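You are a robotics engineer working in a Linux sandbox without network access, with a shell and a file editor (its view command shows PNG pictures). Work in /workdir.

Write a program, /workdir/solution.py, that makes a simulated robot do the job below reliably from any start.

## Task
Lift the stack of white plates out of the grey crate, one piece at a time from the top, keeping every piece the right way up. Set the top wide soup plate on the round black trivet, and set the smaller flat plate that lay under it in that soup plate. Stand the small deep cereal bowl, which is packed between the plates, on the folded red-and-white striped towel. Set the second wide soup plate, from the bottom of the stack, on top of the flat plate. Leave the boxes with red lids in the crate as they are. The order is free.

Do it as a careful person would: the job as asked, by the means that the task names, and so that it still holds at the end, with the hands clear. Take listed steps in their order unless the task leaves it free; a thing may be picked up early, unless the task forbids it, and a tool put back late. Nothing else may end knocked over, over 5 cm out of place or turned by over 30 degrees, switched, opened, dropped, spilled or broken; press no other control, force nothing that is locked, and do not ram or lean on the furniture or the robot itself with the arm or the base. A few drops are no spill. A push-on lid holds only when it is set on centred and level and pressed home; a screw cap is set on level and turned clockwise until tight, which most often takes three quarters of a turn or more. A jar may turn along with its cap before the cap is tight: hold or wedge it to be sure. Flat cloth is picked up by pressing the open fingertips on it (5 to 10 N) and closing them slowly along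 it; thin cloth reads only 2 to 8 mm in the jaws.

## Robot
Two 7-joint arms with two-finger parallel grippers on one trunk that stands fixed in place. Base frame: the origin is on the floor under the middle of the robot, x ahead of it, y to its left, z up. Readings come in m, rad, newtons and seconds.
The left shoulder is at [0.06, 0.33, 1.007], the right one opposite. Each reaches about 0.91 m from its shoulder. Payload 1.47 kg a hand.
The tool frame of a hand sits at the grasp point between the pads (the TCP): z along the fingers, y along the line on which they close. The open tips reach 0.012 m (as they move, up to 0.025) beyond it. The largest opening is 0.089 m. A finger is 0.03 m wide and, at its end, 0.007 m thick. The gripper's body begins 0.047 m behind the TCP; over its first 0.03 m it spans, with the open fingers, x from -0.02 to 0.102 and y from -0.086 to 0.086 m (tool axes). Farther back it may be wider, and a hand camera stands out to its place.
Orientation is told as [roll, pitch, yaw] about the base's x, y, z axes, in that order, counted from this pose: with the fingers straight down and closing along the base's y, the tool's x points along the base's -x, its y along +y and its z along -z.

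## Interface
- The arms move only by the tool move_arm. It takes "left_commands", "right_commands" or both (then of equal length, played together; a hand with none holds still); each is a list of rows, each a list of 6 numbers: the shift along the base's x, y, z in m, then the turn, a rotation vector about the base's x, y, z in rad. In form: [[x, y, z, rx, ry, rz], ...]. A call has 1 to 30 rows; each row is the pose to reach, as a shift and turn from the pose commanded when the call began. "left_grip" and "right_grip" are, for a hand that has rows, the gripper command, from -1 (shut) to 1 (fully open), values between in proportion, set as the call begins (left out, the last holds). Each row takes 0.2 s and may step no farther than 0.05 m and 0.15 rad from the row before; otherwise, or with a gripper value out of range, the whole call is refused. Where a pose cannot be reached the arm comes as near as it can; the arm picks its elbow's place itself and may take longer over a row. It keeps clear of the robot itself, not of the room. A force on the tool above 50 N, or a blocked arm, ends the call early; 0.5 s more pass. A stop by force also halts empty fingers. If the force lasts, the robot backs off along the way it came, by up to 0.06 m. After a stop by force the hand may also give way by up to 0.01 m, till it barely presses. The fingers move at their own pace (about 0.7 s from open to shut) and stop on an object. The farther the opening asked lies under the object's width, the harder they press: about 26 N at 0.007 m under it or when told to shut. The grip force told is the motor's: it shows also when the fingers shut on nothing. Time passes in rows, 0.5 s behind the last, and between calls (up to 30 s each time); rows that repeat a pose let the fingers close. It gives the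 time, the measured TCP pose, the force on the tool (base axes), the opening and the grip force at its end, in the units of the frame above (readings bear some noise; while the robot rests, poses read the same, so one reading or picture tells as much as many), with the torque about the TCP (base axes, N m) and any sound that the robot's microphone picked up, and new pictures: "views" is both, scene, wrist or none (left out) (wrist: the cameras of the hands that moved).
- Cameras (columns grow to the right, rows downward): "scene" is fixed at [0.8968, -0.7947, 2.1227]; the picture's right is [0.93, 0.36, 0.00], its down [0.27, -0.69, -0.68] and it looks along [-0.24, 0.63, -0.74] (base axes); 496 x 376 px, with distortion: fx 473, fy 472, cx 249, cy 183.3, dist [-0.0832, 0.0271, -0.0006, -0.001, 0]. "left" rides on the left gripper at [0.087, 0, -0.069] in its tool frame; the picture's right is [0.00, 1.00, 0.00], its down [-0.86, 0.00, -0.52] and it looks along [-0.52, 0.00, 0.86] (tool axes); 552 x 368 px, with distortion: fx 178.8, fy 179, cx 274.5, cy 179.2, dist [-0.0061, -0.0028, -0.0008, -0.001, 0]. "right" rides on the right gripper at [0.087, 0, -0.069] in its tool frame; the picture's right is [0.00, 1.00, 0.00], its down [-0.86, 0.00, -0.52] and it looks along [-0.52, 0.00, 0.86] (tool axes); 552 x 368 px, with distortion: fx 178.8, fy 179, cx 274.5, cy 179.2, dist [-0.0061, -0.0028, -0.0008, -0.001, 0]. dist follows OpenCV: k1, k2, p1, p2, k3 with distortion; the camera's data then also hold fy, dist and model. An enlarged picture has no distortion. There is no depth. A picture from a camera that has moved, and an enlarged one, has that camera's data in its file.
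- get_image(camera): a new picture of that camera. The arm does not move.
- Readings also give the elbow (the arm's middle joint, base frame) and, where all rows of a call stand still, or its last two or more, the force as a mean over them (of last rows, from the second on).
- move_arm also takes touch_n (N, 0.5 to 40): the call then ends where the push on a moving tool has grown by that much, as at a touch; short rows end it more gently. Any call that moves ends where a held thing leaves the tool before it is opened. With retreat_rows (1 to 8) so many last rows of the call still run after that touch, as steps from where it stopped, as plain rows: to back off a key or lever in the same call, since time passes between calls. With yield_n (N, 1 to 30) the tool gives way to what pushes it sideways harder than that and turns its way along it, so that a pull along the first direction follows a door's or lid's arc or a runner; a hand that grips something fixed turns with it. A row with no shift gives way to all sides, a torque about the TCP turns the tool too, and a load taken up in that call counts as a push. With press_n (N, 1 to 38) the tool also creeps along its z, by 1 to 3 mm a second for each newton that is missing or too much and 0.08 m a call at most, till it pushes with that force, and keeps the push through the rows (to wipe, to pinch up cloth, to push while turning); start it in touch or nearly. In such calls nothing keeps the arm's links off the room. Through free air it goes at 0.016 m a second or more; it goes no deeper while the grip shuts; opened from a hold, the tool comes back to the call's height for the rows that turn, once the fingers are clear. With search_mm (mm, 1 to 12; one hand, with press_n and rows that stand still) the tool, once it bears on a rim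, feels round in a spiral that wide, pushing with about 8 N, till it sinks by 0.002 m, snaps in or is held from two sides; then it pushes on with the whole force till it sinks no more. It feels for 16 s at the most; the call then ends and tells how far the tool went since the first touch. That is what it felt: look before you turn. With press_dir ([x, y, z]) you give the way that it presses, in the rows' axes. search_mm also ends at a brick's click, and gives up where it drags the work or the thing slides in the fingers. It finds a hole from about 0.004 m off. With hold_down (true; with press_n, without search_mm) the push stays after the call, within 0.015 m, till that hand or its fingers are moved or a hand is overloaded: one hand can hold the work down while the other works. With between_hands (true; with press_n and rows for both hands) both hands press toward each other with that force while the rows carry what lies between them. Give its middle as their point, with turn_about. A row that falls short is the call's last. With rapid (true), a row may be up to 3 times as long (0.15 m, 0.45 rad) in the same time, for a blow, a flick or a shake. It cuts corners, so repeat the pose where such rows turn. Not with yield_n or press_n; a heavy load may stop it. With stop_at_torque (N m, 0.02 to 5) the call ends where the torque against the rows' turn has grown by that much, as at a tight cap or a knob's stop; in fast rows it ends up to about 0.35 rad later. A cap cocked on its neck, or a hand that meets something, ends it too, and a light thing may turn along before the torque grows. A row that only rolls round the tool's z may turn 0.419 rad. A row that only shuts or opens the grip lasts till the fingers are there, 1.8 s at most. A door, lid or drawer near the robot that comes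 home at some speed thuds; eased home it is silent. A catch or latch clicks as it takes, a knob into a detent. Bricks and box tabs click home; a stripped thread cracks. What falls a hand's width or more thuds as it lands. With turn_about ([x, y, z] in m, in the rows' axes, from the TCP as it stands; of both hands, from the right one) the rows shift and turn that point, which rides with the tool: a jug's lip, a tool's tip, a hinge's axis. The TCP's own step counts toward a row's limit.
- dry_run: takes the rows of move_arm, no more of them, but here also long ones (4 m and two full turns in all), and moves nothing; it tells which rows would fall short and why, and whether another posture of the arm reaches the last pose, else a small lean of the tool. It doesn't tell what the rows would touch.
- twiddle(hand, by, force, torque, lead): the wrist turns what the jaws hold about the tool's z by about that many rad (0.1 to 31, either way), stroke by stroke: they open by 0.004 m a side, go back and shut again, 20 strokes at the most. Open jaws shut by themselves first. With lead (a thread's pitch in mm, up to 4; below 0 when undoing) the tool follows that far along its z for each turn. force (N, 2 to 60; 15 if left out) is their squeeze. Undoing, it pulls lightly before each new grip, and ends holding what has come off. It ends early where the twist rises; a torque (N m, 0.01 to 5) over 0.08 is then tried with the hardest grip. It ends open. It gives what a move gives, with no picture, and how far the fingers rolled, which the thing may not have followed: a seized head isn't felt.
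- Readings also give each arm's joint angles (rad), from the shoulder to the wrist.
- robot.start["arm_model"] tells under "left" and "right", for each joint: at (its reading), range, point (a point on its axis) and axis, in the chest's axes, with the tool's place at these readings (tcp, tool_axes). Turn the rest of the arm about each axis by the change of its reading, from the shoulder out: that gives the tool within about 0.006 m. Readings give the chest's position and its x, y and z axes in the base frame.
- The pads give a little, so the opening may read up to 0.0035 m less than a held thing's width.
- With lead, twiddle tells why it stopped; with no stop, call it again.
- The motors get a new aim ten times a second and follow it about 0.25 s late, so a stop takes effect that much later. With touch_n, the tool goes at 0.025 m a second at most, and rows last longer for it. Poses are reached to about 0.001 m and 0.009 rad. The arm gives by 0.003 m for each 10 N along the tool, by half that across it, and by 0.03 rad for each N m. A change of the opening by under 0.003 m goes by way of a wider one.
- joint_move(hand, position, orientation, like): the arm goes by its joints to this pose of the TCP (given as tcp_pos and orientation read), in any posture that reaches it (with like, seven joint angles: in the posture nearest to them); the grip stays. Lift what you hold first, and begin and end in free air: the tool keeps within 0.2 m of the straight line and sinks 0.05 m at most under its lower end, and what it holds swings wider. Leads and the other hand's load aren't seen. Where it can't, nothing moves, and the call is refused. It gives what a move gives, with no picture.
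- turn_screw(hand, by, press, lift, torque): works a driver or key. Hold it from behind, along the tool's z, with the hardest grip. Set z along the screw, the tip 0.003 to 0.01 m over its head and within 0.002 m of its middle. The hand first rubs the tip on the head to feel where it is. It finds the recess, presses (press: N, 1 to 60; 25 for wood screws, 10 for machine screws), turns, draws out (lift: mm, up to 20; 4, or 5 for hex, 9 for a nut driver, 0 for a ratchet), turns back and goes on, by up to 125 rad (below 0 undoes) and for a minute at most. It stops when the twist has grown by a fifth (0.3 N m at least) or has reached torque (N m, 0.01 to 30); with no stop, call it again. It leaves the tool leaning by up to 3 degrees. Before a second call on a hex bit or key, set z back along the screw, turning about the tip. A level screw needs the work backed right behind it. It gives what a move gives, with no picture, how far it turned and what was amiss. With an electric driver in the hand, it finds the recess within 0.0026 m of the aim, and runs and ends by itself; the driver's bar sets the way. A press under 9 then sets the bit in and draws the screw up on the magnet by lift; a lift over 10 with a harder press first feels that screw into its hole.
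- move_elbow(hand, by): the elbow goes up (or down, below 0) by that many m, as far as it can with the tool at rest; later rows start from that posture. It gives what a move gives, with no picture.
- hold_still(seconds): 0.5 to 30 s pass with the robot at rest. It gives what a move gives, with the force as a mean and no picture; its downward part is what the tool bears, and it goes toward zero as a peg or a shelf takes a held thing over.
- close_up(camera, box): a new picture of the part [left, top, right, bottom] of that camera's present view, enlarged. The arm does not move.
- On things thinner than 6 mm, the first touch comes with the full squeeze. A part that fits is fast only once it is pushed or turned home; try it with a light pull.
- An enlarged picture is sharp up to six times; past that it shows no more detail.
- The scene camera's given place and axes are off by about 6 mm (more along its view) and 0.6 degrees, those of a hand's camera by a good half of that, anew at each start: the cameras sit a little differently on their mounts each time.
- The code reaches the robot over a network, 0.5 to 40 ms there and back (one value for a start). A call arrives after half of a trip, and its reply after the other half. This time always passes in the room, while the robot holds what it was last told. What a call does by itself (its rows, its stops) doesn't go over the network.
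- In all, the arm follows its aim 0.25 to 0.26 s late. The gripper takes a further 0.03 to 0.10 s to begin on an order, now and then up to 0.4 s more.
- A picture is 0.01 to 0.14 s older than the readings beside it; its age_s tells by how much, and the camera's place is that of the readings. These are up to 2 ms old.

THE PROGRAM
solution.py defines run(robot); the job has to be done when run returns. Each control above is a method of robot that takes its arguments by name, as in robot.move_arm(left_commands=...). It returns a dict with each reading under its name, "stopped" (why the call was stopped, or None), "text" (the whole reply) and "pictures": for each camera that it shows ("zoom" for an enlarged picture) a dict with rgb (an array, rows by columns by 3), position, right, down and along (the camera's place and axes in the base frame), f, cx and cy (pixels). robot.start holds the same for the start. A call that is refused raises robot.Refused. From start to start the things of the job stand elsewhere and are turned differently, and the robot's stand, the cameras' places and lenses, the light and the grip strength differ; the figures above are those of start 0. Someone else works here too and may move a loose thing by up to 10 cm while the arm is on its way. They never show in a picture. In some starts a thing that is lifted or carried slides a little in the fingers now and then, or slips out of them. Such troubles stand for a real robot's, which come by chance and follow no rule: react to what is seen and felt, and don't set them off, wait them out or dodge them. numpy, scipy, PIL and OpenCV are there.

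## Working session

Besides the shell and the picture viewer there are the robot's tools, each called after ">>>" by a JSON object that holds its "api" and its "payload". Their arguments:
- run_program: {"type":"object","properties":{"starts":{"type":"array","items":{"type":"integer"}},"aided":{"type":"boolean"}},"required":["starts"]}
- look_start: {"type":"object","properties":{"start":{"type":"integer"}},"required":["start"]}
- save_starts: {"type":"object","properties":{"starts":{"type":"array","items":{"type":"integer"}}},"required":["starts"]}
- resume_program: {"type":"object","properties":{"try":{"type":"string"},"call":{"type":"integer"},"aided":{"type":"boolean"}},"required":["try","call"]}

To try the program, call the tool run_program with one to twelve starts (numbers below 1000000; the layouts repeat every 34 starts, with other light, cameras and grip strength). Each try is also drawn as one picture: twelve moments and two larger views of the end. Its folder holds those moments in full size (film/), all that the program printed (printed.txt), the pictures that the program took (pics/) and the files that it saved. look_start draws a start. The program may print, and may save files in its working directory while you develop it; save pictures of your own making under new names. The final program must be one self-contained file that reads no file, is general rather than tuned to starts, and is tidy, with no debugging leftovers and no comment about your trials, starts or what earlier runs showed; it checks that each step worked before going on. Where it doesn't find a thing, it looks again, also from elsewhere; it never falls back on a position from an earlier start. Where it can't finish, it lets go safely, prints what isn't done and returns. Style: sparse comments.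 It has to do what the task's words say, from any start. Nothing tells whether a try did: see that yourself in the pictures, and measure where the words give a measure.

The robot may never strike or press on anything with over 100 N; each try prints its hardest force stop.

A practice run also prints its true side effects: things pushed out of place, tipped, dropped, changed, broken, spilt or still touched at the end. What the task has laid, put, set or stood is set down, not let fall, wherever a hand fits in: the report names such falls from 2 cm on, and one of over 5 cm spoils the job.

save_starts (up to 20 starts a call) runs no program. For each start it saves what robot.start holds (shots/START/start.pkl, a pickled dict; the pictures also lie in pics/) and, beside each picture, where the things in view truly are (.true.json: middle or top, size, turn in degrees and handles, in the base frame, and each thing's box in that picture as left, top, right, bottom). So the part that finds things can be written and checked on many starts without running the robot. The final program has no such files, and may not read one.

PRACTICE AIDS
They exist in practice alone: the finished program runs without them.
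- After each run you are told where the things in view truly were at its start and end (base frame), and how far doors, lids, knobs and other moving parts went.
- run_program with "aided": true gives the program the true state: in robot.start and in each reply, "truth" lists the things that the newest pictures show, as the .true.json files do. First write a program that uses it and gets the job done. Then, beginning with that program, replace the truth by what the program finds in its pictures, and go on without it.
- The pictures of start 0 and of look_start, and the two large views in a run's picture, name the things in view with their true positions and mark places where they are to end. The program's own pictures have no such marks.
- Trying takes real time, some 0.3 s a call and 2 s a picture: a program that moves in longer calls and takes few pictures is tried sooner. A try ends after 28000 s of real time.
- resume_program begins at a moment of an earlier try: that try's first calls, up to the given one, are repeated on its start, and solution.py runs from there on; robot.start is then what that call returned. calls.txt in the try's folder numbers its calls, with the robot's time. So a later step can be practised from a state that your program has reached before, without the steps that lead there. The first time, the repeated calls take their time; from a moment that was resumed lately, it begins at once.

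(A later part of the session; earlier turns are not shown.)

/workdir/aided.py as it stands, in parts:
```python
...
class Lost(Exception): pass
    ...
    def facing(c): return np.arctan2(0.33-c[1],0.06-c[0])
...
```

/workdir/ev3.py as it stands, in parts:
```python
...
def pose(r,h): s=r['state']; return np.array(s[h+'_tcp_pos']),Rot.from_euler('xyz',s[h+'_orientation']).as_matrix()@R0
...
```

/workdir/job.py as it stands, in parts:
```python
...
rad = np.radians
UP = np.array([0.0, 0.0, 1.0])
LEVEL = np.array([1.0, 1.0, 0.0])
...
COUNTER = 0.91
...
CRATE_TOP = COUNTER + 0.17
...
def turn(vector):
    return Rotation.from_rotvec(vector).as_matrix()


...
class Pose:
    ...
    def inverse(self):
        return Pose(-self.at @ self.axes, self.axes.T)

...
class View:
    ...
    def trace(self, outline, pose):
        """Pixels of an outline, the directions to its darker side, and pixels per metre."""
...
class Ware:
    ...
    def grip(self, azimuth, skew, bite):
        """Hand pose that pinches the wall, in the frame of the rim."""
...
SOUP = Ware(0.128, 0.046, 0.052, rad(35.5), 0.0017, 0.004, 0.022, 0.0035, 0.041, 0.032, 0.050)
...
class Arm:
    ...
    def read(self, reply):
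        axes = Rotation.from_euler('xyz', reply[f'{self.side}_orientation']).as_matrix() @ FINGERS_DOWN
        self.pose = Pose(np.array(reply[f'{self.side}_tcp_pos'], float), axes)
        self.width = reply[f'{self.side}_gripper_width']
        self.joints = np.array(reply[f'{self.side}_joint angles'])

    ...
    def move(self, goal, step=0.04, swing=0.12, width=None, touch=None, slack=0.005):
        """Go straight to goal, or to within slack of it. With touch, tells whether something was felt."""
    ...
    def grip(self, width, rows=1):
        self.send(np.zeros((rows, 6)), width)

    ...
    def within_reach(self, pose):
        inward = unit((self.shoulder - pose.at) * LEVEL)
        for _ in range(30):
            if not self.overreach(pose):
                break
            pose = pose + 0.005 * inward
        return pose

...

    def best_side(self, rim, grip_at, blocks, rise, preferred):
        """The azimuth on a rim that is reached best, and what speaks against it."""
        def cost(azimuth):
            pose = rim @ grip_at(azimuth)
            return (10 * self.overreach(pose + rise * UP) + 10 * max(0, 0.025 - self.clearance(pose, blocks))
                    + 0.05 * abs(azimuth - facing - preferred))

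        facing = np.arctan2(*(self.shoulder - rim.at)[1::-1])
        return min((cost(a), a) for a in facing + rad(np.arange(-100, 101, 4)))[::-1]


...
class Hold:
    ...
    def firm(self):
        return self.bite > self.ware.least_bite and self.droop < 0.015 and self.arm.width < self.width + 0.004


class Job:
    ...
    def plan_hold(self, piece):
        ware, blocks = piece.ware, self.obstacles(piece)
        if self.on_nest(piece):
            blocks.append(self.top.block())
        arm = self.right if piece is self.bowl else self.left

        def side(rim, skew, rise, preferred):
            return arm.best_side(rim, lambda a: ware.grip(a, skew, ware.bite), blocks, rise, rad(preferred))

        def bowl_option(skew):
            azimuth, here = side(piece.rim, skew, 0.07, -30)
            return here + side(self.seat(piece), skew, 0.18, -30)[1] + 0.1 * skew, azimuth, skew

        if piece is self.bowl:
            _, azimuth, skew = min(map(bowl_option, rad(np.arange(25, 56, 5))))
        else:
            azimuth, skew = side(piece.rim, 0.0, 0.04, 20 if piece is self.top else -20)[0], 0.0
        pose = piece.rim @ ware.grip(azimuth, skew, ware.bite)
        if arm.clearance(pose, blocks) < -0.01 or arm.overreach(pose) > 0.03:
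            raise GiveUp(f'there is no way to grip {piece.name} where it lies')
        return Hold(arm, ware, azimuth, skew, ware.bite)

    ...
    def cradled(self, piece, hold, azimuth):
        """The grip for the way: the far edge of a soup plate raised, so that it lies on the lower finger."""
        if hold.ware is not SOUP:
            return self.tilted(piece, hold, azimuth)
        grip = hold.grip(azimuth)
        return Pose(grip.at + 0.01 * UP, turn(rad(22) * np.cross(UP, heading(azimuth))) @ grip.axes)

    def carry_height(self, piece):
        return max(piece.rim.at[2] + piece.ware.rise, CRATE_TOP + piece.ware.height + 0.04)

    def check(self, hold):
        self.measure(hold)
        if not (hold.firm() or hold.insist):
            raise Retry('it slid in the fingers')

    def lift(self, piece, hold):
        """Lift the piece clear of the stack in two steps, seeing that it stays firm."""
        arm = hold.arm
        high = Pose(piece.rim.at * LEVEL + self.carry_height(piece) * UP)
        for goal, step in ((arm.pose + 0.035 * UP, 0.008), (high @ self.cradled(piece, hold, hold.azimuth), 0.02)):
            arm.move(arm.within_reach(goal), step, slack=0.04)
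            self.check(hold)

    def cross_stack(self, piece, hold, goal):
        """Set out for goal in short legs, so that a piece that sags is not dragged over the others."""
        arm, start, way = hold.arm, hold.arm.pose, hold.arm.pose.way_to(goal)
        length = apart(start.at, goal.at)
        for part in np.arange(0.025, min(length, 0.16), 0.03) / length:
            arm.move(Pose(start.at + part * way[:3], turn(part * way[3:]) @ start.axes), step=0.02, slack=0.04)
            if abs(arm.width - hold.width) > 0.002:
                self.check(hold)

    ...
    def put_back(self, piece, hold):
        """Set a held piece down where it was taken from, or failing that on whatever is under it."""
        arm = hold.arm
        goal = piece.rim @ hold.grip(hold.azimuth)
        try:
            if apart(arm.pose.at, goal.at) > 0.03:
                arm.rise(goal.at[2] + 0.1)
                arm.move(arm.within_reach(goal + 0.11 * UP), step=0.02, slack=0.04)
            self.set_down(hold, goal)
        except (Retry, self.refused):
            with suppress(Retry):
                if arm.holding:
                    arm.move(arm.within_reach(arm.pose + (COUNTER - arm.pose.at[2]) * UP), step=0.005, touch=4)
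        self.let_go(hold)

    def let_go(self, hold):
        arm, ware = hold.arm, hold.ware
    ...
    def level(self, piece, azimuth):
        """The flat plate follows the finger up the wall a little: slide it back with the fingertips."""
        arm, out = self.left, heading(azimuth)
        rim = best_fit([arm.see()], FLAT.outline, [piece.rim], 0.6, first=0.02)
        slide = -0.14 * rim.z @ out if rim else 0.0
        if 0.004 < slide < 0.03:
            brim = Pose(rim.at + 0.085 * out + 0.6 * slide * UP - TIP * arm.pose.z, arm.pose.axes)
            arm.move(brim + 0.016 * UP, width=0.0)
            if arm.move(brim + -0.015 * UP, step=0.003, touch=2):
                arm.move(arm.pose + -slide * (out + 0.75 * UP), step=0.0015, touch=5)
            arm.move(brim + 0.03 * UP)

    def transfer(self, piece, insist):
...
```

```bash
cd /workdir && sed -n '14,200p' runs/051_start443/trace.txt | grep -v "best_fit\|^       " | cut -c1-290 | head -90
```

```text
15 34 l joint_move [0.74, 0.1998, 1.2996] F [0.1, 0.4, -0.8] T0.04 w 0.0885 q [0.2 0.2 0.3 0.6] 
16 36 l grasp<pick [0.5256, -0.0344, 1.3006] F [-0.5, 0.7, -0.2] T0.02 w 0.0217 q [ 0.5 -0.1 -0.6  0.9] 
18 38 l grasp<pick [0.557, -0.0432, 1.2394] F [0.7, 0.2, 0.6] T0.05 w 0.0217 q [ 0.5 -0.  -0.7  0.7] 
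20 39 l grasp<pick [0.5669, -0.0448, 1.2307] F [-1.2, -0.2, 0.4] T0.06 w 0.0217 q [ 0.5 -0.  -0.7  0.7] 
21 42 l grasp<pick [0.6022, -0.0523, 1.2075] F [-0.5, 0.0, -0.4] T0.03 w 0.0217 q [ 0.4  0.1 -0.7  0.6] 
22 43 l grasp<pick [0.5982, -0.0522, 1.2022] F [0.3, -0.5, 1.0] T0.04 w 0.0107 q [ 0.4  0.1 -0.8  0.6] 
23 46 l grip<grasp [0.5986, -0.0521, 1.2017] F [0.5, 1.2, 0.4] T0.23 w 0.004 q [ 0.4  0.1 -0.7  0.7] 
   ~ grasp bite 0.0410
24 47 l lift [0.5983, -0.0525, 1.2371] F [-0.6, -0.2, -4.7] T0.60 w 0.004 q [ 0.4  0.1 -0.7  0.7] 
   ~ measure bite 0.0410 droop 0.000
27 51 l lift [0.5984, -0.0506, 1.2615] F [0.1, -0.4, -5.1] T0.59 w 0.004 q [ 2.1  0.5 -0.2  0.1] 
   ~ measure bite 0.0410 droop 0.000
30 53 l cross_stack<carry [0.6065, -0.0289, 1.2605] F [-0.7, 0.0, -4.7] T0.57 w 0.004 q [ 2.1  0.5 -0.2  0. ] 
31 54 l cross_stack<carry [0.6181, 0.0014, 1.2614] F [0.4, -0.8, -4.8] T0.56 w 0.004 q [ 2.1  0.4 -0.3 -0.1] 
32 55 l cross_stack<carry [0.6292, 0.029, 1.2605] F [-0.1, 0.2, -4.9] T0.53 w 0.004 q [ 2.2  0.3 -0.3 -0.1] 
33 57 l cross_stack<carry [0.6398, 0.0567, 1.2615] F [-0.2, -0.2, -4.5] T0.61 w 0.004 q [ 2.3  0.2 -0.3 -0.1] 
34 59 l cross_stack<carry [0.6486, 0.0851, 1.2616] F [0.2, -0.3, -4.6] T0.57 w 0.004 q [ 2.7  0.1 -0.4 -0.2] 
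35 64 l carry [0.7087, 0.258, 1.2591] F [0.2, 0.9, -4.2] T0.58 w 0.004 q [ 2.9 -0.3 -1.7 -0.7] {'stops so far': '1', 'stopped in row 10 (left hand)': 'the arm was blocked; the commanded pose is now the measured one'}
36 65 l rise<put_back [0.7088, 0.258, 1.2591] F [0.2, -0.5, -4.5] T0.54 w 0.004 q [ 2.9 -0.3 -1.7 -0.7] {'left hand out of reach, approached': 'row 1 (row 1: joint 3, 7 at its end (1 is at the shoulder); short by 0.022 m and 0.0 rad)', 'stops so far': '1'}
37 72 l put_back [0.7106, 0.2561, 1.109] F [-0.2, -0.4, -4.7] T0.53 w 0.004 q [ 2.4 -0.4 -1.1 -0.7] {'stops so far': '1'}
38 79 l put_back [0.7108, 0.2587, 0.993] F [-0.8, 0.7, -4.8] T0.51 w 0.004 q [ 2.5 -0.7 -0.8 -0.8] {'the left wrist leant on something,': '', 'hardest press of base, trunk or ar': '53 N', 'stops so far': '2', 'stopped in row 29 (left hand)': 'the arm was blocked (hand on something outside)
39 81 l grip<let_go [0.7109, 0.2586, 0.9928] F [0.3, -0.3, -6.6] T0.64 w 0.0184 q [ 2.5 -0.7 -0.8 -0.8] {'hardest press of base, trunk or ar': '53 N', 'stops so far': '2'}
40 82 l let_go<put_back [0.7112, 0.2588, 0.9963] F [-0.7, 0.5, -1.1] T0.07 w 0.0205 q [ 2.4 -0.7 -0.8 -0.8] {'hardest press of base, trunk or ar': '53 N', 'stops so far': '2'}
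41 85 l let_go<put_back [0.6581, 0.2883, 1.0051] F [-0.4, -0.2, 0.5] T0.05 w 0.0199 q [ 2.3 -0.6 -0.9 -0.9] {'hardest press of base, trunk or ar': '53 N', 'stops so far': '2'}
Trying the top soup plate again: the left arm was stopped: stopped in row 10 (left hand): the arm was blocked; the commanded pose is now the measured one.
42 87 l rise<withdraw [0.6576, 0.2891, 1.2593] F [0.2, -1.1, -0.4] T0.00 w 0.0199 q [ 2.1 -0.2 -1.7 -0.7] {'hardest press of base, trunk or ar': '53 N', 'stops so far': '2'}
43 88 l withdraw [0.6641, 0.2816, 1.2631] F [0.5, 0.3, -0.3] T0.04 w 0.0199 q [ 2.7 -0.2 -1.7 -0.8] {'left hand out of reach, approached': 'row 1 (row 1: joint 7 at its end (1 is at the shoulder); short by 0.021 m and 0.07 rad)', 'hardest press of base, trunk or ar': '53 N', 'stops so far'
44 89 l withdraw [0.6647, 0.2803, 1.2633] F [0.0, 0.7, -0.9] T0.07 w 0.0199 q [ 2.7 -0.2 -1.7 -0.8] {'left hand out of reach, approached': 'row 1 (row 1: joint 3, 7 at its end (1 is at the shoulder); short by 0.03 m and 0.105 rad)', 'hardest press of base, trunk or ar': '53 N', 'stops so f
Trying the top soup plate again: the left arm falls short.
45 93 l joint_move [0.4549, 0.2377, 1.3151] F [-0.4, -0.5, 0.1] T0.02 w 0.0199 q [ 0.4 -0.9 -0.   0.4] {'hardest press of base, trunk or ar': '53 N', 'stops so far': '2'}
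46 95 l grip<withdraw [0.4551, 0.2376, 1.3151] F [-0.4, -0.1, 0.4] T0.01 w 0.0887 q [ 0.4 -0.9 -0.   0.4] {'hardest press of base, trunk or ar': '53 N', 'stops so far': '2'}
   ~ plan_hold az 186 skew 0
49 106 l joint_move [0.7402, 0.2002, 1.3001] F [-0.1, -0.1, 0.2] T0.03 w 0.0887 q [0.2 0.2 0.3 0.6] {'hardest press of base, trunk or ar': '53 N', 'stops so far': '2'}
50 107 l grasp<pick [0.631, 0.1813, 1.2324] F [0.0, 0.1, 0.0] T0.05 w 0.0887 q [ 0.3 -0.2 -0.6  0.6] {'hardest press of base, trunk or ar': '53 N', 'stops so far': '2'}
51 109 l grasp<pick [0.6308, 0.1786, 1.0594] F [-0.7, -0.5, -0.3] T0.04 w 0.0222 q [ 0.2 -0.1 -1.2  0.3] {'hardest press of base, trunk or ar': '53 N', 'stops so far': '2'}
53 113 l grasp<pick [0.662, 0.1853, 1.0019] F [-0.3, -0.3, 0.2] T0.03 w 0.0222 q [-1.6 -0.4 -0.4 -0.1] {'hardest press of base, trunk or ar': '53 N', 'stops so far': '2'}
55 114 l grasp<pick [0.6706, 0.1862, 0.995] F [-0.4, 0.7, 0.4] T0.03 w 0.0222 q [-1.7 -0.4 -0.4 -0.1] {'hardest press of base, trunk or ar': '53 N', 'stops so far': '2'}
56 117 l grasp<pick [0.7053, 0.1889, 0.9695] F [0.2, -0.3, -0.1] T0.03 w 0.0222 q [-2.  -0.5 -0.3 -0.1] {'hardest press of base, trunk or ar': '53 N', 'stops so far': '2'}
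57 118 l grasp<pick [0.7037, 0.1893, 0.9669] F [0.4, -0.1, 0.3] T0.03 w 0.0117 q [-2.  -0.5 -0.3 -0.1] {'hardest press of base, trunk or ar': '53 N', 'stops so far': '2'}
58 120 l grip<grasp [0.7036, 0.1896, 0.9661] F [-0.6, -0.5, 0.2] T0.12 w 0.0057 q [-2.  -0.5 -0.3 -0.1] {'hardest press of base, trunk or ar': '53 N', 'stops so far': '2'}
   ~ grasp bite 0.0410
59 122 l lift [0.7027, 0.1899, 1.002] F [-0.4, 1.0, -5.1] T0.57 w 0.0057 q [-1.9 -0.4 -0.3 -0.1] {'hardest press of base, trunk or ar': '53 N', 'stops so far': '2'}
   ~ measure bite 0.0410 droop 0.001
62 126 l lift [0.7032, 0.1882, 1.168] F [0.0, -0.2, -4.7] T0.53 w 0.0057 q [-1.5 -0.6 -0.2 -0.2] {'hardest press of base, trunk or ar': '53 N', 'stops so far': '2'}
   ~ measure bite 0.0410 droop 0.001
65 129 l cross_stack<carry [0.7105, 0.2116, 1.1664] F [-0.5, 0.8, -5.0] T0.58 w 0.0057 q [-1.7 -0.4 -0.4 -0.4] {'hardest press of base, trunk or ar': '53 N', 'stops so far': '2'}
66 131 l cross_stack<carry [0.7171, 0.2421, 1.1696] F [0.1, -0.2, -5.5] T0.59 w 0.0057 q [-2.3 -0.2 -0.8 -0.5] {'hardest press of base, trunk or ar': '53 N', 'stops so far': '2'}
67 132 l cross_stack<carry [0.724, 0.2702, 1.1694] F [-0.8, 0.4, -3.8] T0.57 w 0.0057 q [-2.6 -0.3 -1.2 -0.8] {'hardest press of base, trunk or ar': '53 N', 'stops so far': '2'}
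68 134 l cross_stack<carry [0.7308, 0.3003, 1.1687] F [0.6, -0.7, -5.3] T0.57 w 0.0057 q [-2.9 -0.5 -1.3 -1.1] {'hardest press of base, trunk or ar': '53 N', 'stops so far': '2'}
69 135 l carry [0.7348, 0.3108, 1.1716] F [0.7, -1.5, -3.9] T0.59 w 0.0057 q [-3.  -0.7 -1.3 -1.2] {'hardest press of base, trunk or ar': '53 N', 'stops so far': '2'}
   ~ measure bite 0.0410 droop 0.001
73 137 l carry [0.7346, 0.315, 1.1432] F [-0.1, 0.4, -5.4] T0.56 w 0.0057 q [-3.1 -0.6 -1.4 -1.1] {'left hand out of reach, approached': 'row 2 (row 2: joint 1, 7 at its end (1 is at the shoulder); short by 0.022 m and 0.105 rad)', 'hardest press of base, trunk or ar': '53 N', 'stops so fa
74 138 l carry [0.7334, 0.3142, 1.1374] F [0.2, -0.7, -5.3] T0.54 w 0.0057 q [-3.  -0.6 -1.5 -1.1] {'left hand out of reach, approached': 'row 1 (row 1: joint 1, 7 at its end (1 is at the shoulder); short by 0.015 m and 0.087 rad)', 'hardest press of base, trunk or ar': '53 N', 'stops so f
75 139 l carry [0.7323, 0.3144, 1.1326] F [0.6, -0.5, -5.7] T0.59 w 0.0057 q [-3.1 -0.6 -1.5 -1.1] {'left hand out of reach, approached': 'row 1 (row 1: joint 1, 7 at its end (1 is at the shoulder); short by 0.016 m and 0.087 rad)', 'hardest press of base, trunk or ar': '53 N', 'stops so f
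76 140 l carry [0.732, 0.3141, 1.1287] F [-0.5, -0.5, -6.3] T0.58 w 0.0057 q [-3.  -0.6 -1.5 -1.1] {'left hand out of reach, approached': 'row 1 (row 1: joint 1, 7 at its end (1 is at the shoulder); short by 0.014 m and 0.07 rad)', 'hardest press of base, trunk or ar': '53 N', 'stops so fa
77 140 l carry [0.7314, 0.3126, 1.125] F [1.4, -1.0, -3.5] T0.66 w 0.0057 q [-3.  -0.6 -1.5 -1.1] {'left hand out of reach, approached': 'row 1 (row 1: joint 1, 7 at its end (1 is at the shoulder); short by 0.014 m and 0.07 rad)', 'hardest press of base, trunk or ar': '53 N', 'stops so far
78 141 l carry [0.7312, 0.314, 1.1204] F [-0.8, 0.0, -5.1] T0.58 w 0.0057 q [-3.  -0.6 -1.5 -1.1] {'left hand out of reach, approached': 'row 1 (row 1: joint 1, 7 at its end (1 is at the shoulder); short by 0.021 m and 0.105 rad)', 'hardest press of base, trunk or ar': '53 N', 'stops so fa
79 142 l carry [0.7301, 0.3138, 1.1168] F [0.2, 0.5, -5.3] T0.59 w 0.0057 q [-3.  -0.6 -1.5 -1.1] {'left hand out of reach, approached': 'row 1 (row 1: joint 1, 7 at its end (1 is at the shoulder); short by 0.018 m and 0.105 rad)', 'hardest press of base, trunk or ar': '53 N', 'stops so fa
80 142 l carry [0.7302, 0.3136, 1.114] F [-0.4, -0.4, -4.6] T0.54 w 0.0057 q [-3.1 -0.6 -1.5 -1.1] {'left hand out of reach, approached': 'row 1 (row 1: joint 1, 7 at its end (1 is at the shoulder); short by 0.017 m and 0.105 rad)', 'hardest press of base, trunk or ar': '53 N', 'stops so f
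   ~ measure bite 0.0410 droop 0.000
84 146 l carry [0.7352, 0.3142, 0.9903] F [1.0, 0.8, -4.2] T0.57 w 0.0057 q [-3.  -0.8 -1.5 -1.1] {'hardest press of base, trunk or ar': '53 N', 'stops so far': '2'}
85 147 l set_down [0.7414, 0.3149, 0.9831] F [-0.3, -0.4, -4.8] T0.58 w 0.0057 q [-3.1 -0.8 -1.6 -1. ] {'hardest press of base, trunk or ar': '53 N', 'stops so far': '2'}
86 149 l set_down [0.7416, 0.3141, 0.9656] F [0.0, -0.3, -2.7] T0.38 w 0.0057 q [-2.9 -0.9 -1.4 -1.1] {'hardest press of base, trunk or ar': '53 N', 'stops so far': '2', 'stopped in row 9 (left hand)': 'the force on the tool changed by as much as was asked; the commanded p'}
87 151 l grip<let_go [0.7424, 0.314, 0.9642] F [-1.0, 0.6, -0.1] T0.04 w 0.0142 q [-2.9 -0.9 -1.4 -1.1] {'hardest press of base, trunk or ar': '53 N', 'stops so far': '2'}
88 152 l let_go [0.7439, 0.3133, 0.9661] F [0.1, 0.0, 0.5] T0.02 w 0.0222 q [-2.9 -0.9 -1.4 -1.1] {'hardest press of base, trunk or ar': '53 N', 'stops so far': '2'}
89 154 l let_go [0.7021, 0.3404, 1.0023] F [0.0, -0.4, -0.4] T0.04 w 0.0222 q [-2.9 -0.8 -1.5 -1.2] {'hardest press of base, trunk or ar': '53 N', 'stops so far': '2'}
90 155 l rise<withdraw [0.7019, 0.3383, 1.0343] F [-0.6, -0.2, -0.1] T0.03 w 0.0222 q [-2.9 -0.7 -1.5 -1.2] {'left hand out of reach, approached': 'row 1 (row 1: joint 7 at its end (1 is at the shoulder); short by 0.005 m and 0.0 rad)', 'hardest press of base, trunk or ar': '53 N', 'stops 
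91 156 l rise<withdraw [0.7021, 0.3376, 1.038] F [0.3, 0.1, -0.4] T0.04 w 0.0222 q [-2.9 -0.7 -1.5 -1.2] {'left hand out of reach, approached': 'row 1 (row 1: joint 7 at its end (1 is at the shoulder); short by 0.035 m and 0.0 rad)', 'hardest press of base, trunk or ar': '53 N', 'stops so 
92 157 l rise<withdraw [0.7022, 0.3379, 1.0392] F [-0.1, -0.4, 1.1] T0.03 w 0.0222 q [-2.9 -0.7 -1.6 -1.2] {'left hand out of reach, approached': 'row 1 (row 1: joint 7 at its end (1 is at the shoulder); short by 0.034 m and 0.0 rad)', 'hardest press of base, trunk or ar': '53 N', 'stops s
Trying the top soup plate again: the left arm falls short.
93 157 l rise<withdraw [0.702, 0.3376, 1.0411] F [-0.1, 0.6, 0.0] T0.04 w 0.0222 q [-2.9 -0.7 -1.6 -1.2] {'left hand out of reach, approached': 'row 1 (row 1: joint 7 at its end (1 is at the shoulder); short by 0.036 m and 0.0 rad)', 'hardest press of base, trunk or ar': '53 N', 'stops so 
Trying the top soup plate again: the left arm falls short.
94 158 l rise<withdraw [0.7009, 0.3379, 1.0418] F [-0.2, 0.0, -0.2] T0.02 w 0.0222 q [-2.9 -0.7 -1.6 -1.2] {'left hand out of reach, approached': 'row 1 (row 1: joint 7 at its end (1 is at the shoulder); short by 0.036 m and 0.0 rad)', 'hardest press of base, trunk or ar': '53 N', 'stops s
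Trying the top soup plate again: the left arm falls short.
95 159 l rise<withdraw [0.701, 0.3378, 1.0436] F [0.0, 0.0, 0.4] T0.03 w 0.0222 q [-2.9 -0.7 -1.6 -1.2] {'left hand out of reach, approached': 'row 1 (row 1: joint 7 at its end (1 is at the shoulder); short by 0.036 m and 0.0 rad)', 'hardest press of base, trunk or ar': '53 N', 'stops so f
Trying the top soup plate again: the left arm falls short.
96 160 l rise<withdraw [0.701, 0.3378, 1.0447] F [0.5, 0.6, -0.8] T0.02 w 0.0222 q [-2.9 -0.7 -1.6 -1.2] {'left hand out of reach, approached': 'row 1 (row 1: joint 7 at its end (1 is at the shoulder); short by 0.035 m and 0.0 rad)', 'hardest press of base, trunk or ar': '53 N', 'stops so 
Trying the top soup plate again: the left arm falls short.
97 160 l rise<withdraw [0.7003, 0.3379, 1.046] F [-0.1, 0.0, -0.6] T0.05 w 0.0222 q [-2.9 -0.7 -1.6 -1.2] {'left hand out of reach, approached': 'row 1 (row 1: joint 7 at its end (1 is at the shoulder); short by 0.035 m and 0.0 rad)', 'hardest press of base, trunk or ar': '53 N', 'stops so
Trying the top soup plate again: the left arm falls short.
Stopped: the top soup plate could not be brought to its place. Not in place: the top soup plate, the flat plate, the cereal bowl, the second soup plate
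98 161 l rise<withdraw [0.7007, 0.338, 1.0469] F [-0.2, 0.2, -0.5] T0.02 w 0.0222 q [-2.9 -0.7 -1.6 -1.2] {'left hand out of reach, approached': 'row 1 (row 1: joint 7 at its end (1 is at the shoulder); short by 0.033 m and 0.0 rad)', 'hardest press of base, trunk or ar': '53 N', 'stops so
```

```bash
cd /workdir && grep -B8 -A6 "Trying" runs/051_start435/trace.txt | grep -v "best_fit\|^       " | cut -c1-290; grep -B8 -A3 "Trying the flat" runs/047_start415/trace.txt | grep -v "best_fit\|^       " | cut -c1-290
```

```text
107 153 l let_in [0.7939, 0.3108, 1.0326] F [0.2, 0.9, 0.5] T0.04 w 0.0265 q [0.  0.7 0.5 1.1] 
109 154 l level [0.8063, 0.2989, 1.0032] F [-0.4, 0.4, -0.5] T0.05 w 0.0 q [0.1 0.7 0.5 1. ] 
110 156 l level [0.8041, 0.2966, 0.9897] F [0.1, -1.2, 0.9] T0.03 w 0.0 q [0.1 0.7 0.5 1. ] {'stopped in row 7 (left hand)': 'the force on the tool changed by as much as was asked; the commanded p'}
111 159 l level [0.8138, 0.29, 0.9817] F [0.6, -0.1, 0.6] T0.02 w 0.0 q [0.1 0.8 0.5 1. ] 
112 160 l level [0.8016, 0.2993, 1.0125] F [0.0, -0.1, -1.9] T0.07 w 0.0 q [0.1 0.7 0.5 1. ] 
113 161 l level [0.8072, 0.2977, 1.0215] F [-0.8, 0.3, 0.7] T0.03 w 0.0 q [0.1 0.7 0.5 1. ] 
Trying the flat plate again: the left arm falls short.
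114 163 l rise<withdraw [0.6652, 0.3032, 1.2588] F [1.2, -0.5, -1.3] T0.03 w 0.0 q [0.  0.3 0.4 1.5] 
115 165 l withdraw [0.7387, 0.1998, 1.2998] F [0.2, -0.1, 0.9] T0.04 w 0.0 q [0.3 0.2 0.3 0.6] 
116 168 l joint_move [0.455, 0.2379, 1.3158] F [-0.3, 0.1, 0.1] T0.05 w 0.0 q [ 0.4 -0.9  0.   0.4] 
104 145 l let_in [0.8364, 0.2506, 0.9968] F [-1.4, 1.2, -1.1] T0.03 w 0.0268 q [0.1 0.8 0.5 0.8] 
105 146 l let_in [0.8276, 0.2555, 0.996] F [-2.0, 1.4, -0.8] T0.07 w 0.0268 q [0.1 0.9 0.4 1.1] 
106 149 l let_in [0.8107, 0.2674, 1.0089] F [1.0, -0.5, 0.0] T0.03 w 0.0265 q [0.1 0.7 0.4 1. ] 
107 151 l let_in [0.7987, 0.2758, 1.0363] F [-0.1, -0.9, 0.8] T0.02 w 0.0265 q [0.1 0.7 0.4 1.1] 
109 152 l level [0.8151, 0.2673, 1.0098] F [0.2, -0.7, 1.7] T0.07 w 0.0 q [0.1 0.8 0.4 1. ] 
110 153 l level [0.8134, 0.268, 0.999] F [0.4, 0.7, -0.7] T0.04 w 0.0 q [0.1 0.8 0.4 1. ] 
Trying the flat plate again: the left arm falls short.
111 156 l rise<withdraw [0.6645, 0.28, 1.2581] F [-0.8, -0.3, -0.5] T0.03 w 0.0 q [0.  0.3 0.4 1.5] 
112 157 l withdraw [0.739, 0.2006, 1.3016] F [0.4, -0.1, 1.7] T0.04 w 0.0 q [0.2 0.2 0.3 0.6] 
113 160 l joint_move [0.4546, 0.2373, 1.3155] F [0.3, 0.2, -0.3] T0.04 w 0.0 q [ 0.4 -0.9 -0.   0.4] 
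```

View /workdir/runs/051_start443/film.png

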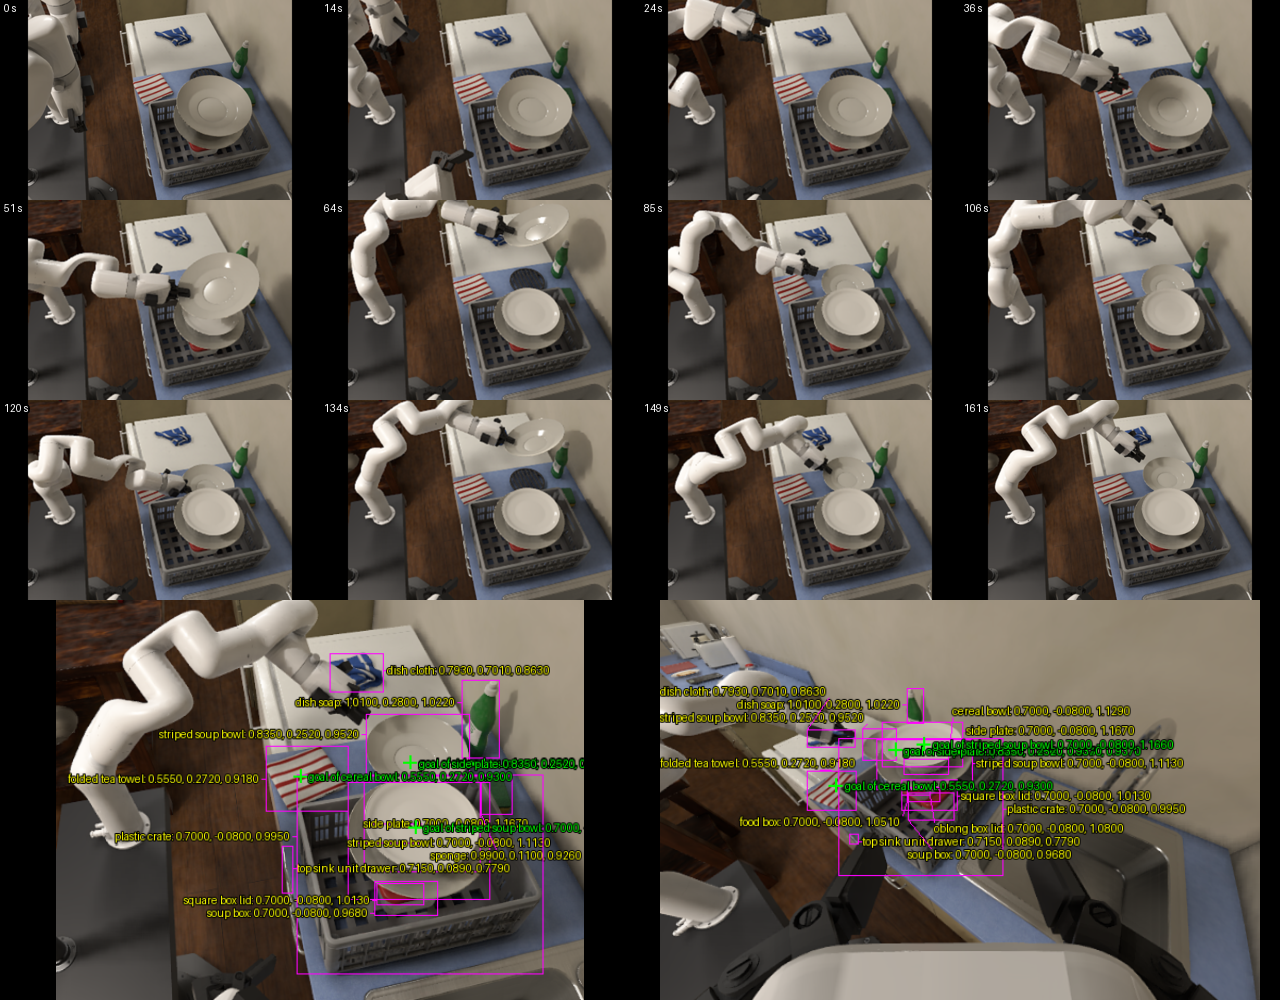

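```bash
cd /workdir && python3 - <<'EOF'
s=open('job.py').read()
old=s[s.index("    def lift(self, piece, hold):"):s.index("    def cross_stack(")]
new='''    def lift(self, piece, hold):
        """Lift the piece clear of the stack in two steps, seeing that it stays firm."""
        arm, azimuth = hold.arm, hold.azimuth
        high = Pose(piece.rim.at * LEVEL + self.carry_height(piece) * UP)
        if hold.ware is SOUP:
            # Cradled from this side, the wrist neither straightens nor winds up.
            azimuth = min(azimuth, arm.facing(high) - rad(24))
        for goal, step in ((arm.pose + 0.035 * UP, 0.008), (high @ self.cradled(piece, hold, azimuth), 0.02)):
            arm.move(arm.within_reach(goal), step, swing=0.08, slack=0.04)
            self.check(hold)

'''
s=s.replace(old,new)
s=s.replace('''    def best_side(self, rim, grip_at, blocks, rise, preferred):''','''    def facing(self, rim):
        """The azimuth on a rim that lies toward the shoulder."""
        return np.arctan2(*(self.shoulder - rim.at)[1::-1]) % (2 * np.pi)

    def best_side(self, rim, grip_at, blocks, rise, preferred):''')
s=s.replace("        facing = np.arctan2(*(self.shoulder - rim.at)[1::-1])\n        return min(","        facing = self.facing(rim)\n        return min(")
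s=s.replace('''            azimuth, skew = side(piece.rim, 0.0, 0.04, 20 if piece is self.top else -20)[0], 0.0
''','''            on_flat = piece is self.top and piece.rim.at[2] > CRATE_TOP
            azimuth, skew = side(piece.rim, 0.0, 0.04, 20 if on_flat else -20)[0], 0.0
''')
s=s.replace('''                if arm.holding:
                    arm.move(arm.within_reach(arm.pose + (COUNTER - arm.pose.at[2]) * UP), step=0.005, touch=4)
''','''                if arm.holding:
                    rim = arm.pose @ hold.grip(0.0).inverse()
                    upright = Pose(rim.at, turn(np.cross(rim.z, UP)) @ rim.axes) @ hold.grip(0.0)
                    arm.move(arm.within_reach(upright + (COUNTER - upright.at[2]) * UP), step=0.005, touch=4)
''')
s=s.replace("arm.move(brim + 0.016 * UP, width=0.0)","arm.move(brim + 0.016 * UP, step=0.015, width=0.0, slack=0.015)")
s=s.replace("            arm.move(brim + 0.03 * UP)\n","            arm.move(brim + 0.03 * UP, step=0.015, slack=0.015)\n")
open('job.py','w').write(s)
EOF
diff /tmp/job_v12.py job.py | head -70; cat > /tmp/post.py <<'EOF'
import re,sys,glob,numpy as np
for d in sorted(glob.glob('/workdir/runs/%s_*'%sys.argv[1])):
    T=open(d+'/trace.txt').read(); out=[]
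    for blk in T.split('~ plan_hold')[1:]:
        q=np.array([m.split() for m in re.findall(r'^\d+ \d+ l (?:lift|cross_stack\S*|carry|set_down) .*? q \[(.*?)\]',blk,re.M)],float)
        if len(q): out.append('q1 %.1f..%.1f q2>%.1f q5 %.1f..%.1f q6>%.1f'%(q[:,0].min(),q[:,0].max(),q[:,1].min(),q[:,2].min(),q[:,2].max(),q[:,3].min()))
    print(d[14:],' | '.join(out))
EOF
python3 /tmp/post.py 051
```

```text
581a582,585
>     def facing(self, rim):
>         """The azimuth on a rim that lies toward the shoulder."""
>         return np.arctan2(*(self.shoulder - rim.at)[1::-1]) % (2 * np.pi)
> 
589c593
<         facing = np.arctan2(*(self.shoulder - rim.at)[1::-1])
---
>         facing = self.facing(rim)
810c814,815
<             azimuth, skew = side(piece.rim, 0.0, 0.04, 20 if piece is self.top else -20)[0], 0.0
---
>             on_flat = piece is self.top and piece.rim.at[2] > CRATE_TOP
>             azimuth, skew = side(piece.rim, 0.0, 0.04, 20 if on_flat else -20)[0], 0.0
893c898
<         arm = hold.arm
---
>         arm, azimuth = hold.arm, hold.azimuth
895,896c900,904
<         for goal, step in ((arm.pose + 0.035 * UP, 0.008), (high @ self.cradled(piece, hold, hold.azimuth), 0.02)):
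<             arm.move(arm.within_reach(goal), step, slack=0.04)
---
>         if hold.ware is SOUP:
>             # Cradled from this side, the wrist neither straightens nor winds up.
>             azimuth = min(azimuth, arm.facing(high) - rad(24))
>         for goal, step in ((arm.pose + 0.035 * UP, 0.008), (high @ self.cradled(piece, hold, azimuth), 0.02)):
>             arm.move(arm.within_reach(goal), step, swing=0.08, slack=0.04)
954c962,964
<                     arm.move(arm.within_reach(arm.pose + (COUNTER - arm.pose.at[2]) * UP), step=0.005, touch=4)
---
>                     rim = arm.pose @ hold.grip(0.0).inverse()
>                     upright = Pose(rim.at, turn(np.cross(rim.z, UP)) @ rim.axes) @ hold.grip(0.0)
>                     arm.move(arm.within_reach(upright + (COUNTER - upright.at[2]) * UP), step=0.005, touch=4)
996c1006
<             arm.move(brim + 0.016 * UP, width=0.0)
---
>             arm.move(brim + 0.016 * UP, step=0.015, width=0.0, slack=0.015)
999c1009
<             arm.move(brim + 0.03 * UP)
---
>             arm.move(brim + 0.03 * UP, step=0.015, slack=0.015)
051_start330 q1 0.6..0.8 q2>0.3 q5 -1.2..-0.6 q6>0.4 | q1 -1.1..0.8 q2>0.2 q5 -1.2..-0.4 q6>-0.0 | q1 -0.1..0.4 q2>0.3 q5 0.5..1.1 q6>0.5 | q1 -0.4..0.2 q2>0.2 q5 0.7..1.5 q6>0.5
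051_start415 q1 -0.9..0.8 q2>0.3 q5 -1.0..-0.4 q6>-0.0 | q1 -0.1..0.4 q2>0.4 q5 0.4..1.0 q6>0.5 | q1 -0.4..0.2 q2>0.4 q5 0.6..1.3 q6>0.5
051_start434 q1 0.4..2.1 q2>-0.7 q5 -1.4..0.4 q6>-0.0 | q1 -0.1..0.4 q2>0.1 q5 0.6..1.3 q6>0.5 | q1 -0.3..0.1 q2>0.1 q5 0.8..1.6 q6>0.5
051_start435 q1 -1.0..0.8 q2>0.2 q5 -1.2..-0.4 q6>-0.0 | q1 -0.1..0.3 q2>0.4 q5 0.5..1.0 q6>0.5 | q1 -0.4..0.1 q2>0.4 q5 0.6..1.4 q6>0.5
051_start436 q1 -1.1..0.7 q2>0.1 q5 -1.4..-0.1 q6>-0.1 | q1 -0.1..0.3 q2>0.2 q5 0.5..1.1 q6>0.5 | q1 -0.4..0.0 q2>0.4 q5 0.7..1.4 q6>0.7
051_start437 q1 0.4..2.5 q2>-0.5 q5 -0.7..1.6 q6>-0.1 | q1 -0.0..0.4 q2>0.1 q5 0.6..1.3 q6>0.5 | q1 -0.3..0.0 q2>0.2 q5 0.8..1.5 q6>0.6
051_start438 q1 -0.8..0.8 q2>0.3 q5 -1.2..-0.4 q6>-0.0 | q1 -0.0..0.4 q2>0.4 q5 0.5..0.9 q6>0.5 | q1 -0.3..0.2 q2>0.4 q5 0.6..1.3 q6>0.5
051_start439 q1 -0.8..0.7 q2>0.1 q5 -1.3..1.3 q6>-0.0 | q1 -0.0..0.4 q2>0.2 q5 0.5..1.3 q6>0.5 | q1 -0.3..0.2 q2>0.1 q5 0.7..1.6 q6>0.5
051_start440 q1 -0.7..0.6 q2>0.4 q5 -0.1..0.1 q6>0.0 | q1 -0.1..0.4 q2>0.4 q5 0.4..0.8 q6>0.5 | q1 -0.4..0.3 q2>0.5 q5 0.4..1.1 q6>0.3
051_start441 q1 -1.1..0.8 q2>0.2 q5 -1.2..-0.4 q6>-0.0 | q1 -0.1..0.4 q2>0.4 q5 0.5..1.1 q6>0.5 | q1 -0.4..0.2 q2>0.2 q5 0.6..1.4 q6>0.5
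051_start442 q1 -1.0..0.7 q2>0.2 q5 -1.3..-0.4 q6>-0.1 | q1 -0.1..0.4 q2>0.3 q5 0.5..1.0 q6>0.5 | q1 -0.4..0.1 q2>0.4 q5 0.7..1.3 q6>0.7
051_start443 q1 0.4..2.9 q2>-0.3 q5 -1.7..-0.2 q6>-0.7 | q1 -3.1..-1.5 q2>-0.9 q5 -1.6..-0.2 q6>-1.2
```

>>> {"api": "run_program", "payload": {"starts": [443,421,434,440,420,439], "aided": true}}

```text
start 443: the program ran to its end; ended at 311 s after 236 calls; force stops 0; side effects: none; picture: runs/052_start443/film.png
truly, at the start (base frame, m): striped soup bowl middle [0.709, -0.075, 1.188], turned 0.0 degrees; trivet middle [0.836, 0.253, 0.919], turned -86.0 degrees; side plate middle [0.7, -0.08, 1.168], turned 0.0 degrees; cereal bowl middle [0.7, -0.08, 1.129], turned 0.0 degrees; folded tea towel middle [0.555, 0.272, 0.918], turned -76.0 degrees; striped soup bowl middle [0.7, -0.08, 1.113], turned 0.0 degrees
truly, at the end (base frame, m): striped soup bowl middle [0.838, 0.252, 0.952], turned -22.0 degrees; trivet middle [0.836, 0.253, 0.919], turned -86.0 degrees; side plate middle [0.837, 0.254, 0.949], turned 17.0 degrees; cereal bowl middle [0.557, 0.269, 0.961], turned 28.0 degrees; folded tea towel middle [0.555, 0.272, 0.918], turned -76.0 degrees; striped soup bowl middle [0.835, 0.251, 0.969], turned 50.0 degrees
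truly, parts that move: top sink unit drawer slides from 0 (shut) to 475 (open) mm: 0 at the start, 0 to 0 on the way, 0 at the end; second sink unit drawer slides from 0 (shut) to 475 (open) mm: 0 at the start, 0 to 0 on the way, 0 at the end; tap spout turns from 0 (shut) to 60 (open) degrees: 0 at the start, 0 to 0 on the way, 0 at the end

start 421: the program ran to its end; ended at 286 s after 213 calls; force stops 0; side effects: none; picture: runs/052_start421/film.png
truly, at the start (base frame, m): striped soup bowl middle [0.709, -0.075, 1.188], turned 0.0 degrees; trivet middle [0.823, 0.282, 0.919], turned -88.0 degrees; side plate middle [0.7, -0.08, 1.168], turned 0.0 degrees; cereal bowl middle [0.7, -0.08, 1.129], turned 0.0 degrees; folded tea towel middle [0.582, 0.299, 0.918], turned -176.0 degrees; striped soup bowl middle [0.7, -0.08, 1.113], turned 0.0 degrees
truly, at the end (base frame, m): striped soup bowl middle [0.826, 0.283, 0.952], turned -20.0 degrees; trivet middle [0.823, 0.282, 0.919], turned -88.0 degrees; side plate middle [0.825, 0.284, 0.949], turned 19.0 degrees; cereal bowl middle [0.583, 0.304, 0.961], turned 16.0 degrees; folded tea towel middle [0.582, 0.299, 0.918], turned -176.0 degrees; striped soup bowl middle [0.825, 0.284, 0.969], turned 43.0 degrees
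truly, parts that move: top sink unit drawer slides from 0 (shut) to 475 (open) mm: 0 at the start, 0 to 0 on the way, 0 at the end; second sink unit drawer slides from 0 (shut) to 475 (open) mm: 0 at the start, 0 to 0 on the way, 0 at the end; tap spout turns from 0 (shut) to 60 (open) degrees: 0 at the start, 0 to 0 on the way, 0 at the end

start 434: the program ran to its end; ended at 285 s after 216 calls; force stops 0; side effects: none; picture: runs/052_start434/film.png
truly, at the start (base frame, m): striped soup bowl middle [0.709, -0.125, 1.188], turned 0.0 degrees; trivet middle [0.815, 0.246, 0.919], turned -175.0 degrees; side plate middle [0.7, -0.13, 1.168], turned 0.0 degrees; cereal bowl middle [0.7, -0.13, 1.129], turned 0.0 degrees; folded tea towel middle [0.553, 0.181, 0.918], turned 96.0 degrees; striped soup bowl middle [0.7, -0.13, 1.113], turned 0.0 degrees
truly, at the end (base frame, m): striped soup bowl middle [0.817, 0.235, 0.952], turned -21.0 degrees; trivet middle [0.815, 0.246, 0.919], turned -175.0 degrees; side plate middle [0.817, 0.237, 0.949], turned 19.0 degrees; cereal bowl middle [0.558, 0.181, 0.961], turned 34.0 degrees; folded tea towel middle [0.553, 0.181, 0.918], turned 96.0 degrees; striped soup bowl middle [0.817, 0.237, 0.969], turned 44.0 degrees; oblong box lid middle [0.7, -0.13, 1.081], turned 0.0 degrees
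truly, parts that move: top sink unit drawer slides from 0 (shut) to 475 (open) mm: 0 at the start, 0 to 0 on the way, 0 at the end; second sink unit drawer slides from 0 (shut) to 475 (open) mm: 0 at the start, 0 to 0 on the way, 0 at the end

start 440: the program ran to its end; ended at 278 s after 213 calls; force stops 0; side effects: none; picture: runs/052_start440/film.png
truly, at the start (base frame, m): striped soup bowl middle [0.809, -0.175, 1.188], turned 0.0 degrees; trivet middle [0.903, 0.153, 0.919], turned 66.0 degrees; side plate middle [0.8, -0.18, 1.168], turned 0.0 degrees; cereal bowl middle [0.8, -0.18, 1.129], turned 0.0 degrees; folded tea towel middle [0.665, 0.15, 0.918], turned 0.0 degrees; striped soup bowl middle [0.8, -0.18, 1.113], turned 0.0 degrees
truly, at the end (base frame, m): striped soup bowl middle [0.905, 0.15, 0.952], turned -6.0 degrees; trivet middle [0.903, 0.153, 0.919], turned 66.0 degrees; side plate middle [0.906, 0.153, 0.949], turned 13.0 degrees; cereal bowl middle [0.663, 0.151, 0.961], turned 34.0 degrees; folded tea towel middle [0.665, 0.15, 0.918], turned 0.0 degrees; striped soup bowl middle [0.902, 0.15, 0.969], turned 18.0 degrees
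truly, parts that move: top sink unit drawer slides from 0 (shut) to 475 (open) mm: 0 at the start, 0 to 0 on the way, 0 at the end; second sink unit drawer slides from 0 (shut) to 475 (open) mm: 0 at the start, 0 to 0 on the way, 0 at the end

start 420: the program ran to its end; ended at 292 s after 213 calls; force stops 0; side effects: none; picture: runs/052_start420/film.png
truly, at the start (base frame, m): striped soup bowl middle [0.809, -0.075, 1.188], turned 0.0 degrees; trivet middle [0.931, 0.287, 0.919], turned -103.0 degrees; side plate middle [0.8, -0.08, 1.168], turned 0.0 degrees; cereal bowl middle [0.8, -0.08, 1.129], turned 0.0 degrees; folded tea towel middle [0.68, 0.261, 0.918], turned -2.0 degrees; striped soup bowl middle [0.8, -0.08, 1.113], turned 0.0 degrees
truly, at the end (base frame, m): striped soup bowl middle [0.937, 0.284, 0.952], turned -22.0 degrees; trivet middle [0.931, 0.287, 0.919], turned -103.0 degrees; side plate middle [0.933, 0.285, 0.949], turned 19.0 degrees; cereal bowl middle [0.68, 0.266, 0.961], turned -4.0 degrees; folded tea towel middle [0.68, 0.261, 0.918], turned -2.0 degrees; striped soup bowl middle [0.939, 0.284, 0.969], turned 37.0 degrees
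truly, parts that move: top sink unit drawer slides from 0 (shut) to 475 (open) mm: 0 at the start, 0 to 0 on the way, 0 at the end; second sink unit drawer slides from 0 (shut) to 475 (open) mm: 0 at the start, 0 to 0 on the way, 0 at the end

start 439: the program ran to its end; ended at 286 s after 213 calls; force stops 0; side effects: none; picture: runs/052_start439/film.png
truly, at the start (base frame, m): striped soup bowl middle [0.709, -0.175, 1.188], turned 0.0 degrees; trivet middle [0.814, 0.188, 0.919], turned -75.0 degrees; side plate middle [0.7, -0.18, 1.168], turned 0.0 degrees; cereal bowl middle [0.7, -0.18, 1.129], turned 0.0 degrees; folded tea towel middle [0.563, 0.1, 0.918], turned -79.0 degrees; striped soup bowl middle [0.7, -0.18, 1.113], turned 0.0 degrees
truly, at the end (base frame, m): striped soup bowl middle [0.811, 0.183, 0.952], turned -23.0 degrees; trivet middle [0.814, 0.188, 0.919], turned -75.0 degrees; side plate middle [0.81, 0.186, 0.949], turned 17.0 degrees; cereal bowl middle [0.562, 0.1, 0.961], turned 25.0 degrees; folded tea towel middle [0.563, 0.1, 0.918], turned -79.0 degrees; striped soup bowl middle [0.811, 0.187, 0.969], turned 37.0 degrees; oblong box lid middle [0.7, -0.18, 1.081], turned 0.0 degrees; food box middle [0.7, -0.18, 1.052], turned 0.0 degrees
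truly, parts that move: top sink unit drawer slides from 0 (shut) to 475 (open) mm: 0 at the start, 0 to 0 on the way, 0 at the end; second sink unit drawer slides from 0 (shut) to 475 (open) mm: 0 at the start, 0 to 0 on the way, 0 at the end
```

```bash
cd /workdir && python3 summ.py 052 | cut -c1-400; python3 /tmp/slides.py 052 0.004; python3 /tmp/post.py 052
```

```text
052_start420 top  7/t0 flat  4/t2 last  2/t2 bowl  5/t0 | 41-41-41-41 39-39-39-39 32-32-32-32 41-41-41-41 | 
052_start421 top  3/t0 flat  1/t1 last  1/t1 bowl  5/t0 | 41-41-41-41 38-38-38-38 32-32-32-32 41-41-41-41 | 
052_start434 top 11/t0 flat  2/t1 last  2/t1 bowl  5/t0 | 41-41-41-41 37-37-37-37 39v10-39v10-39v11-39v13 41-41-41-41 | 
052_start439 top  6/t0 flat  3/t1 last  4/t1 bowl  1/t0 | 41-47-47-40 39-39-39-39 32-32-32-32 41-41-41-41 | pop snap 
052_start440 top  4/t0 flat  3/t1 last  3/t1 bowl  2/t0 | 41-41-41-41 38-38-43-43 32-32-32-32 41-41-41-41 | 
052_start443 top  2/t0 flat  2/t1 last  3/t1 bowl  4/t0 | 41-41-41-41 43-43-43-43 32-32-32-32 25v21 41-41-41-41 | Trying the second soup plate again: it slid in the fingers. 
052_start420 q1 -0.8..0.6 q2>0.4 q5 -0.6..0.3 q6>0.2 | q1 -0.2..0.3 q2>0.4 q5 0.5..0.9 q6>0.5 | q1 -0.3..0.1 q2>0.4 q5 0.6..1.3 q6>0.5
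052_start421 q1 -0.1..0.5 q2>0.0 q5 -0.7..1.4 q6>0.5 | q1 -0.1..0.3 q2>0.1 q5 0.6..1.3 q6>0.5 | q1 -0.3..0.1 q2>0.2 q5 0.8..1.5 q6>0.6
052_start434 q1 -0.6..0.5 q2>0.0 q5 -0.7..1.4 q6>0.4 | q1 -0.1..0.4 q2>0.2 q5 0.6..1.3 q6>0.5 | q1 -0.4..0.1 q2>0.1 q5 0.7..1.6 q6>0.5
052_start439 q1 -1.2..0.7 q2>0.3 q5 -0.7..0.3 q6>0.1 | q1 -0.0..0.4 q2>0.2 q5 0.5..1.3 q6>0.5 | q1 -0.3..0.2 q2>0.1 q5 0.7..1.5 q6>0.5
052_start440 q1 -0.6..0.6 q2>0.5 q5 -0.0..0.7 q6>0.3 | q1 -0.1..0.4 q2>0.4 q5 0.4..0.8 q6>0.5 | q1 -0.4..0.3 q2>0.5 q5 0.5..1.2 q6>0.3
052_start443 q1 -0.1..0.4 q2>0.0 q5 -0.7..1.4 q6>0.5 | q1 -0.1..0.3 q2>0.1 q5 0.6..1.2 q6>0.5 | q1 0.1..0.1 q2>0.4 q5 0.8..0.8 q6>1.1 | q1 -0.3..0.1 q2>0.1 q5 0.8..1.5 q6>0.5
```

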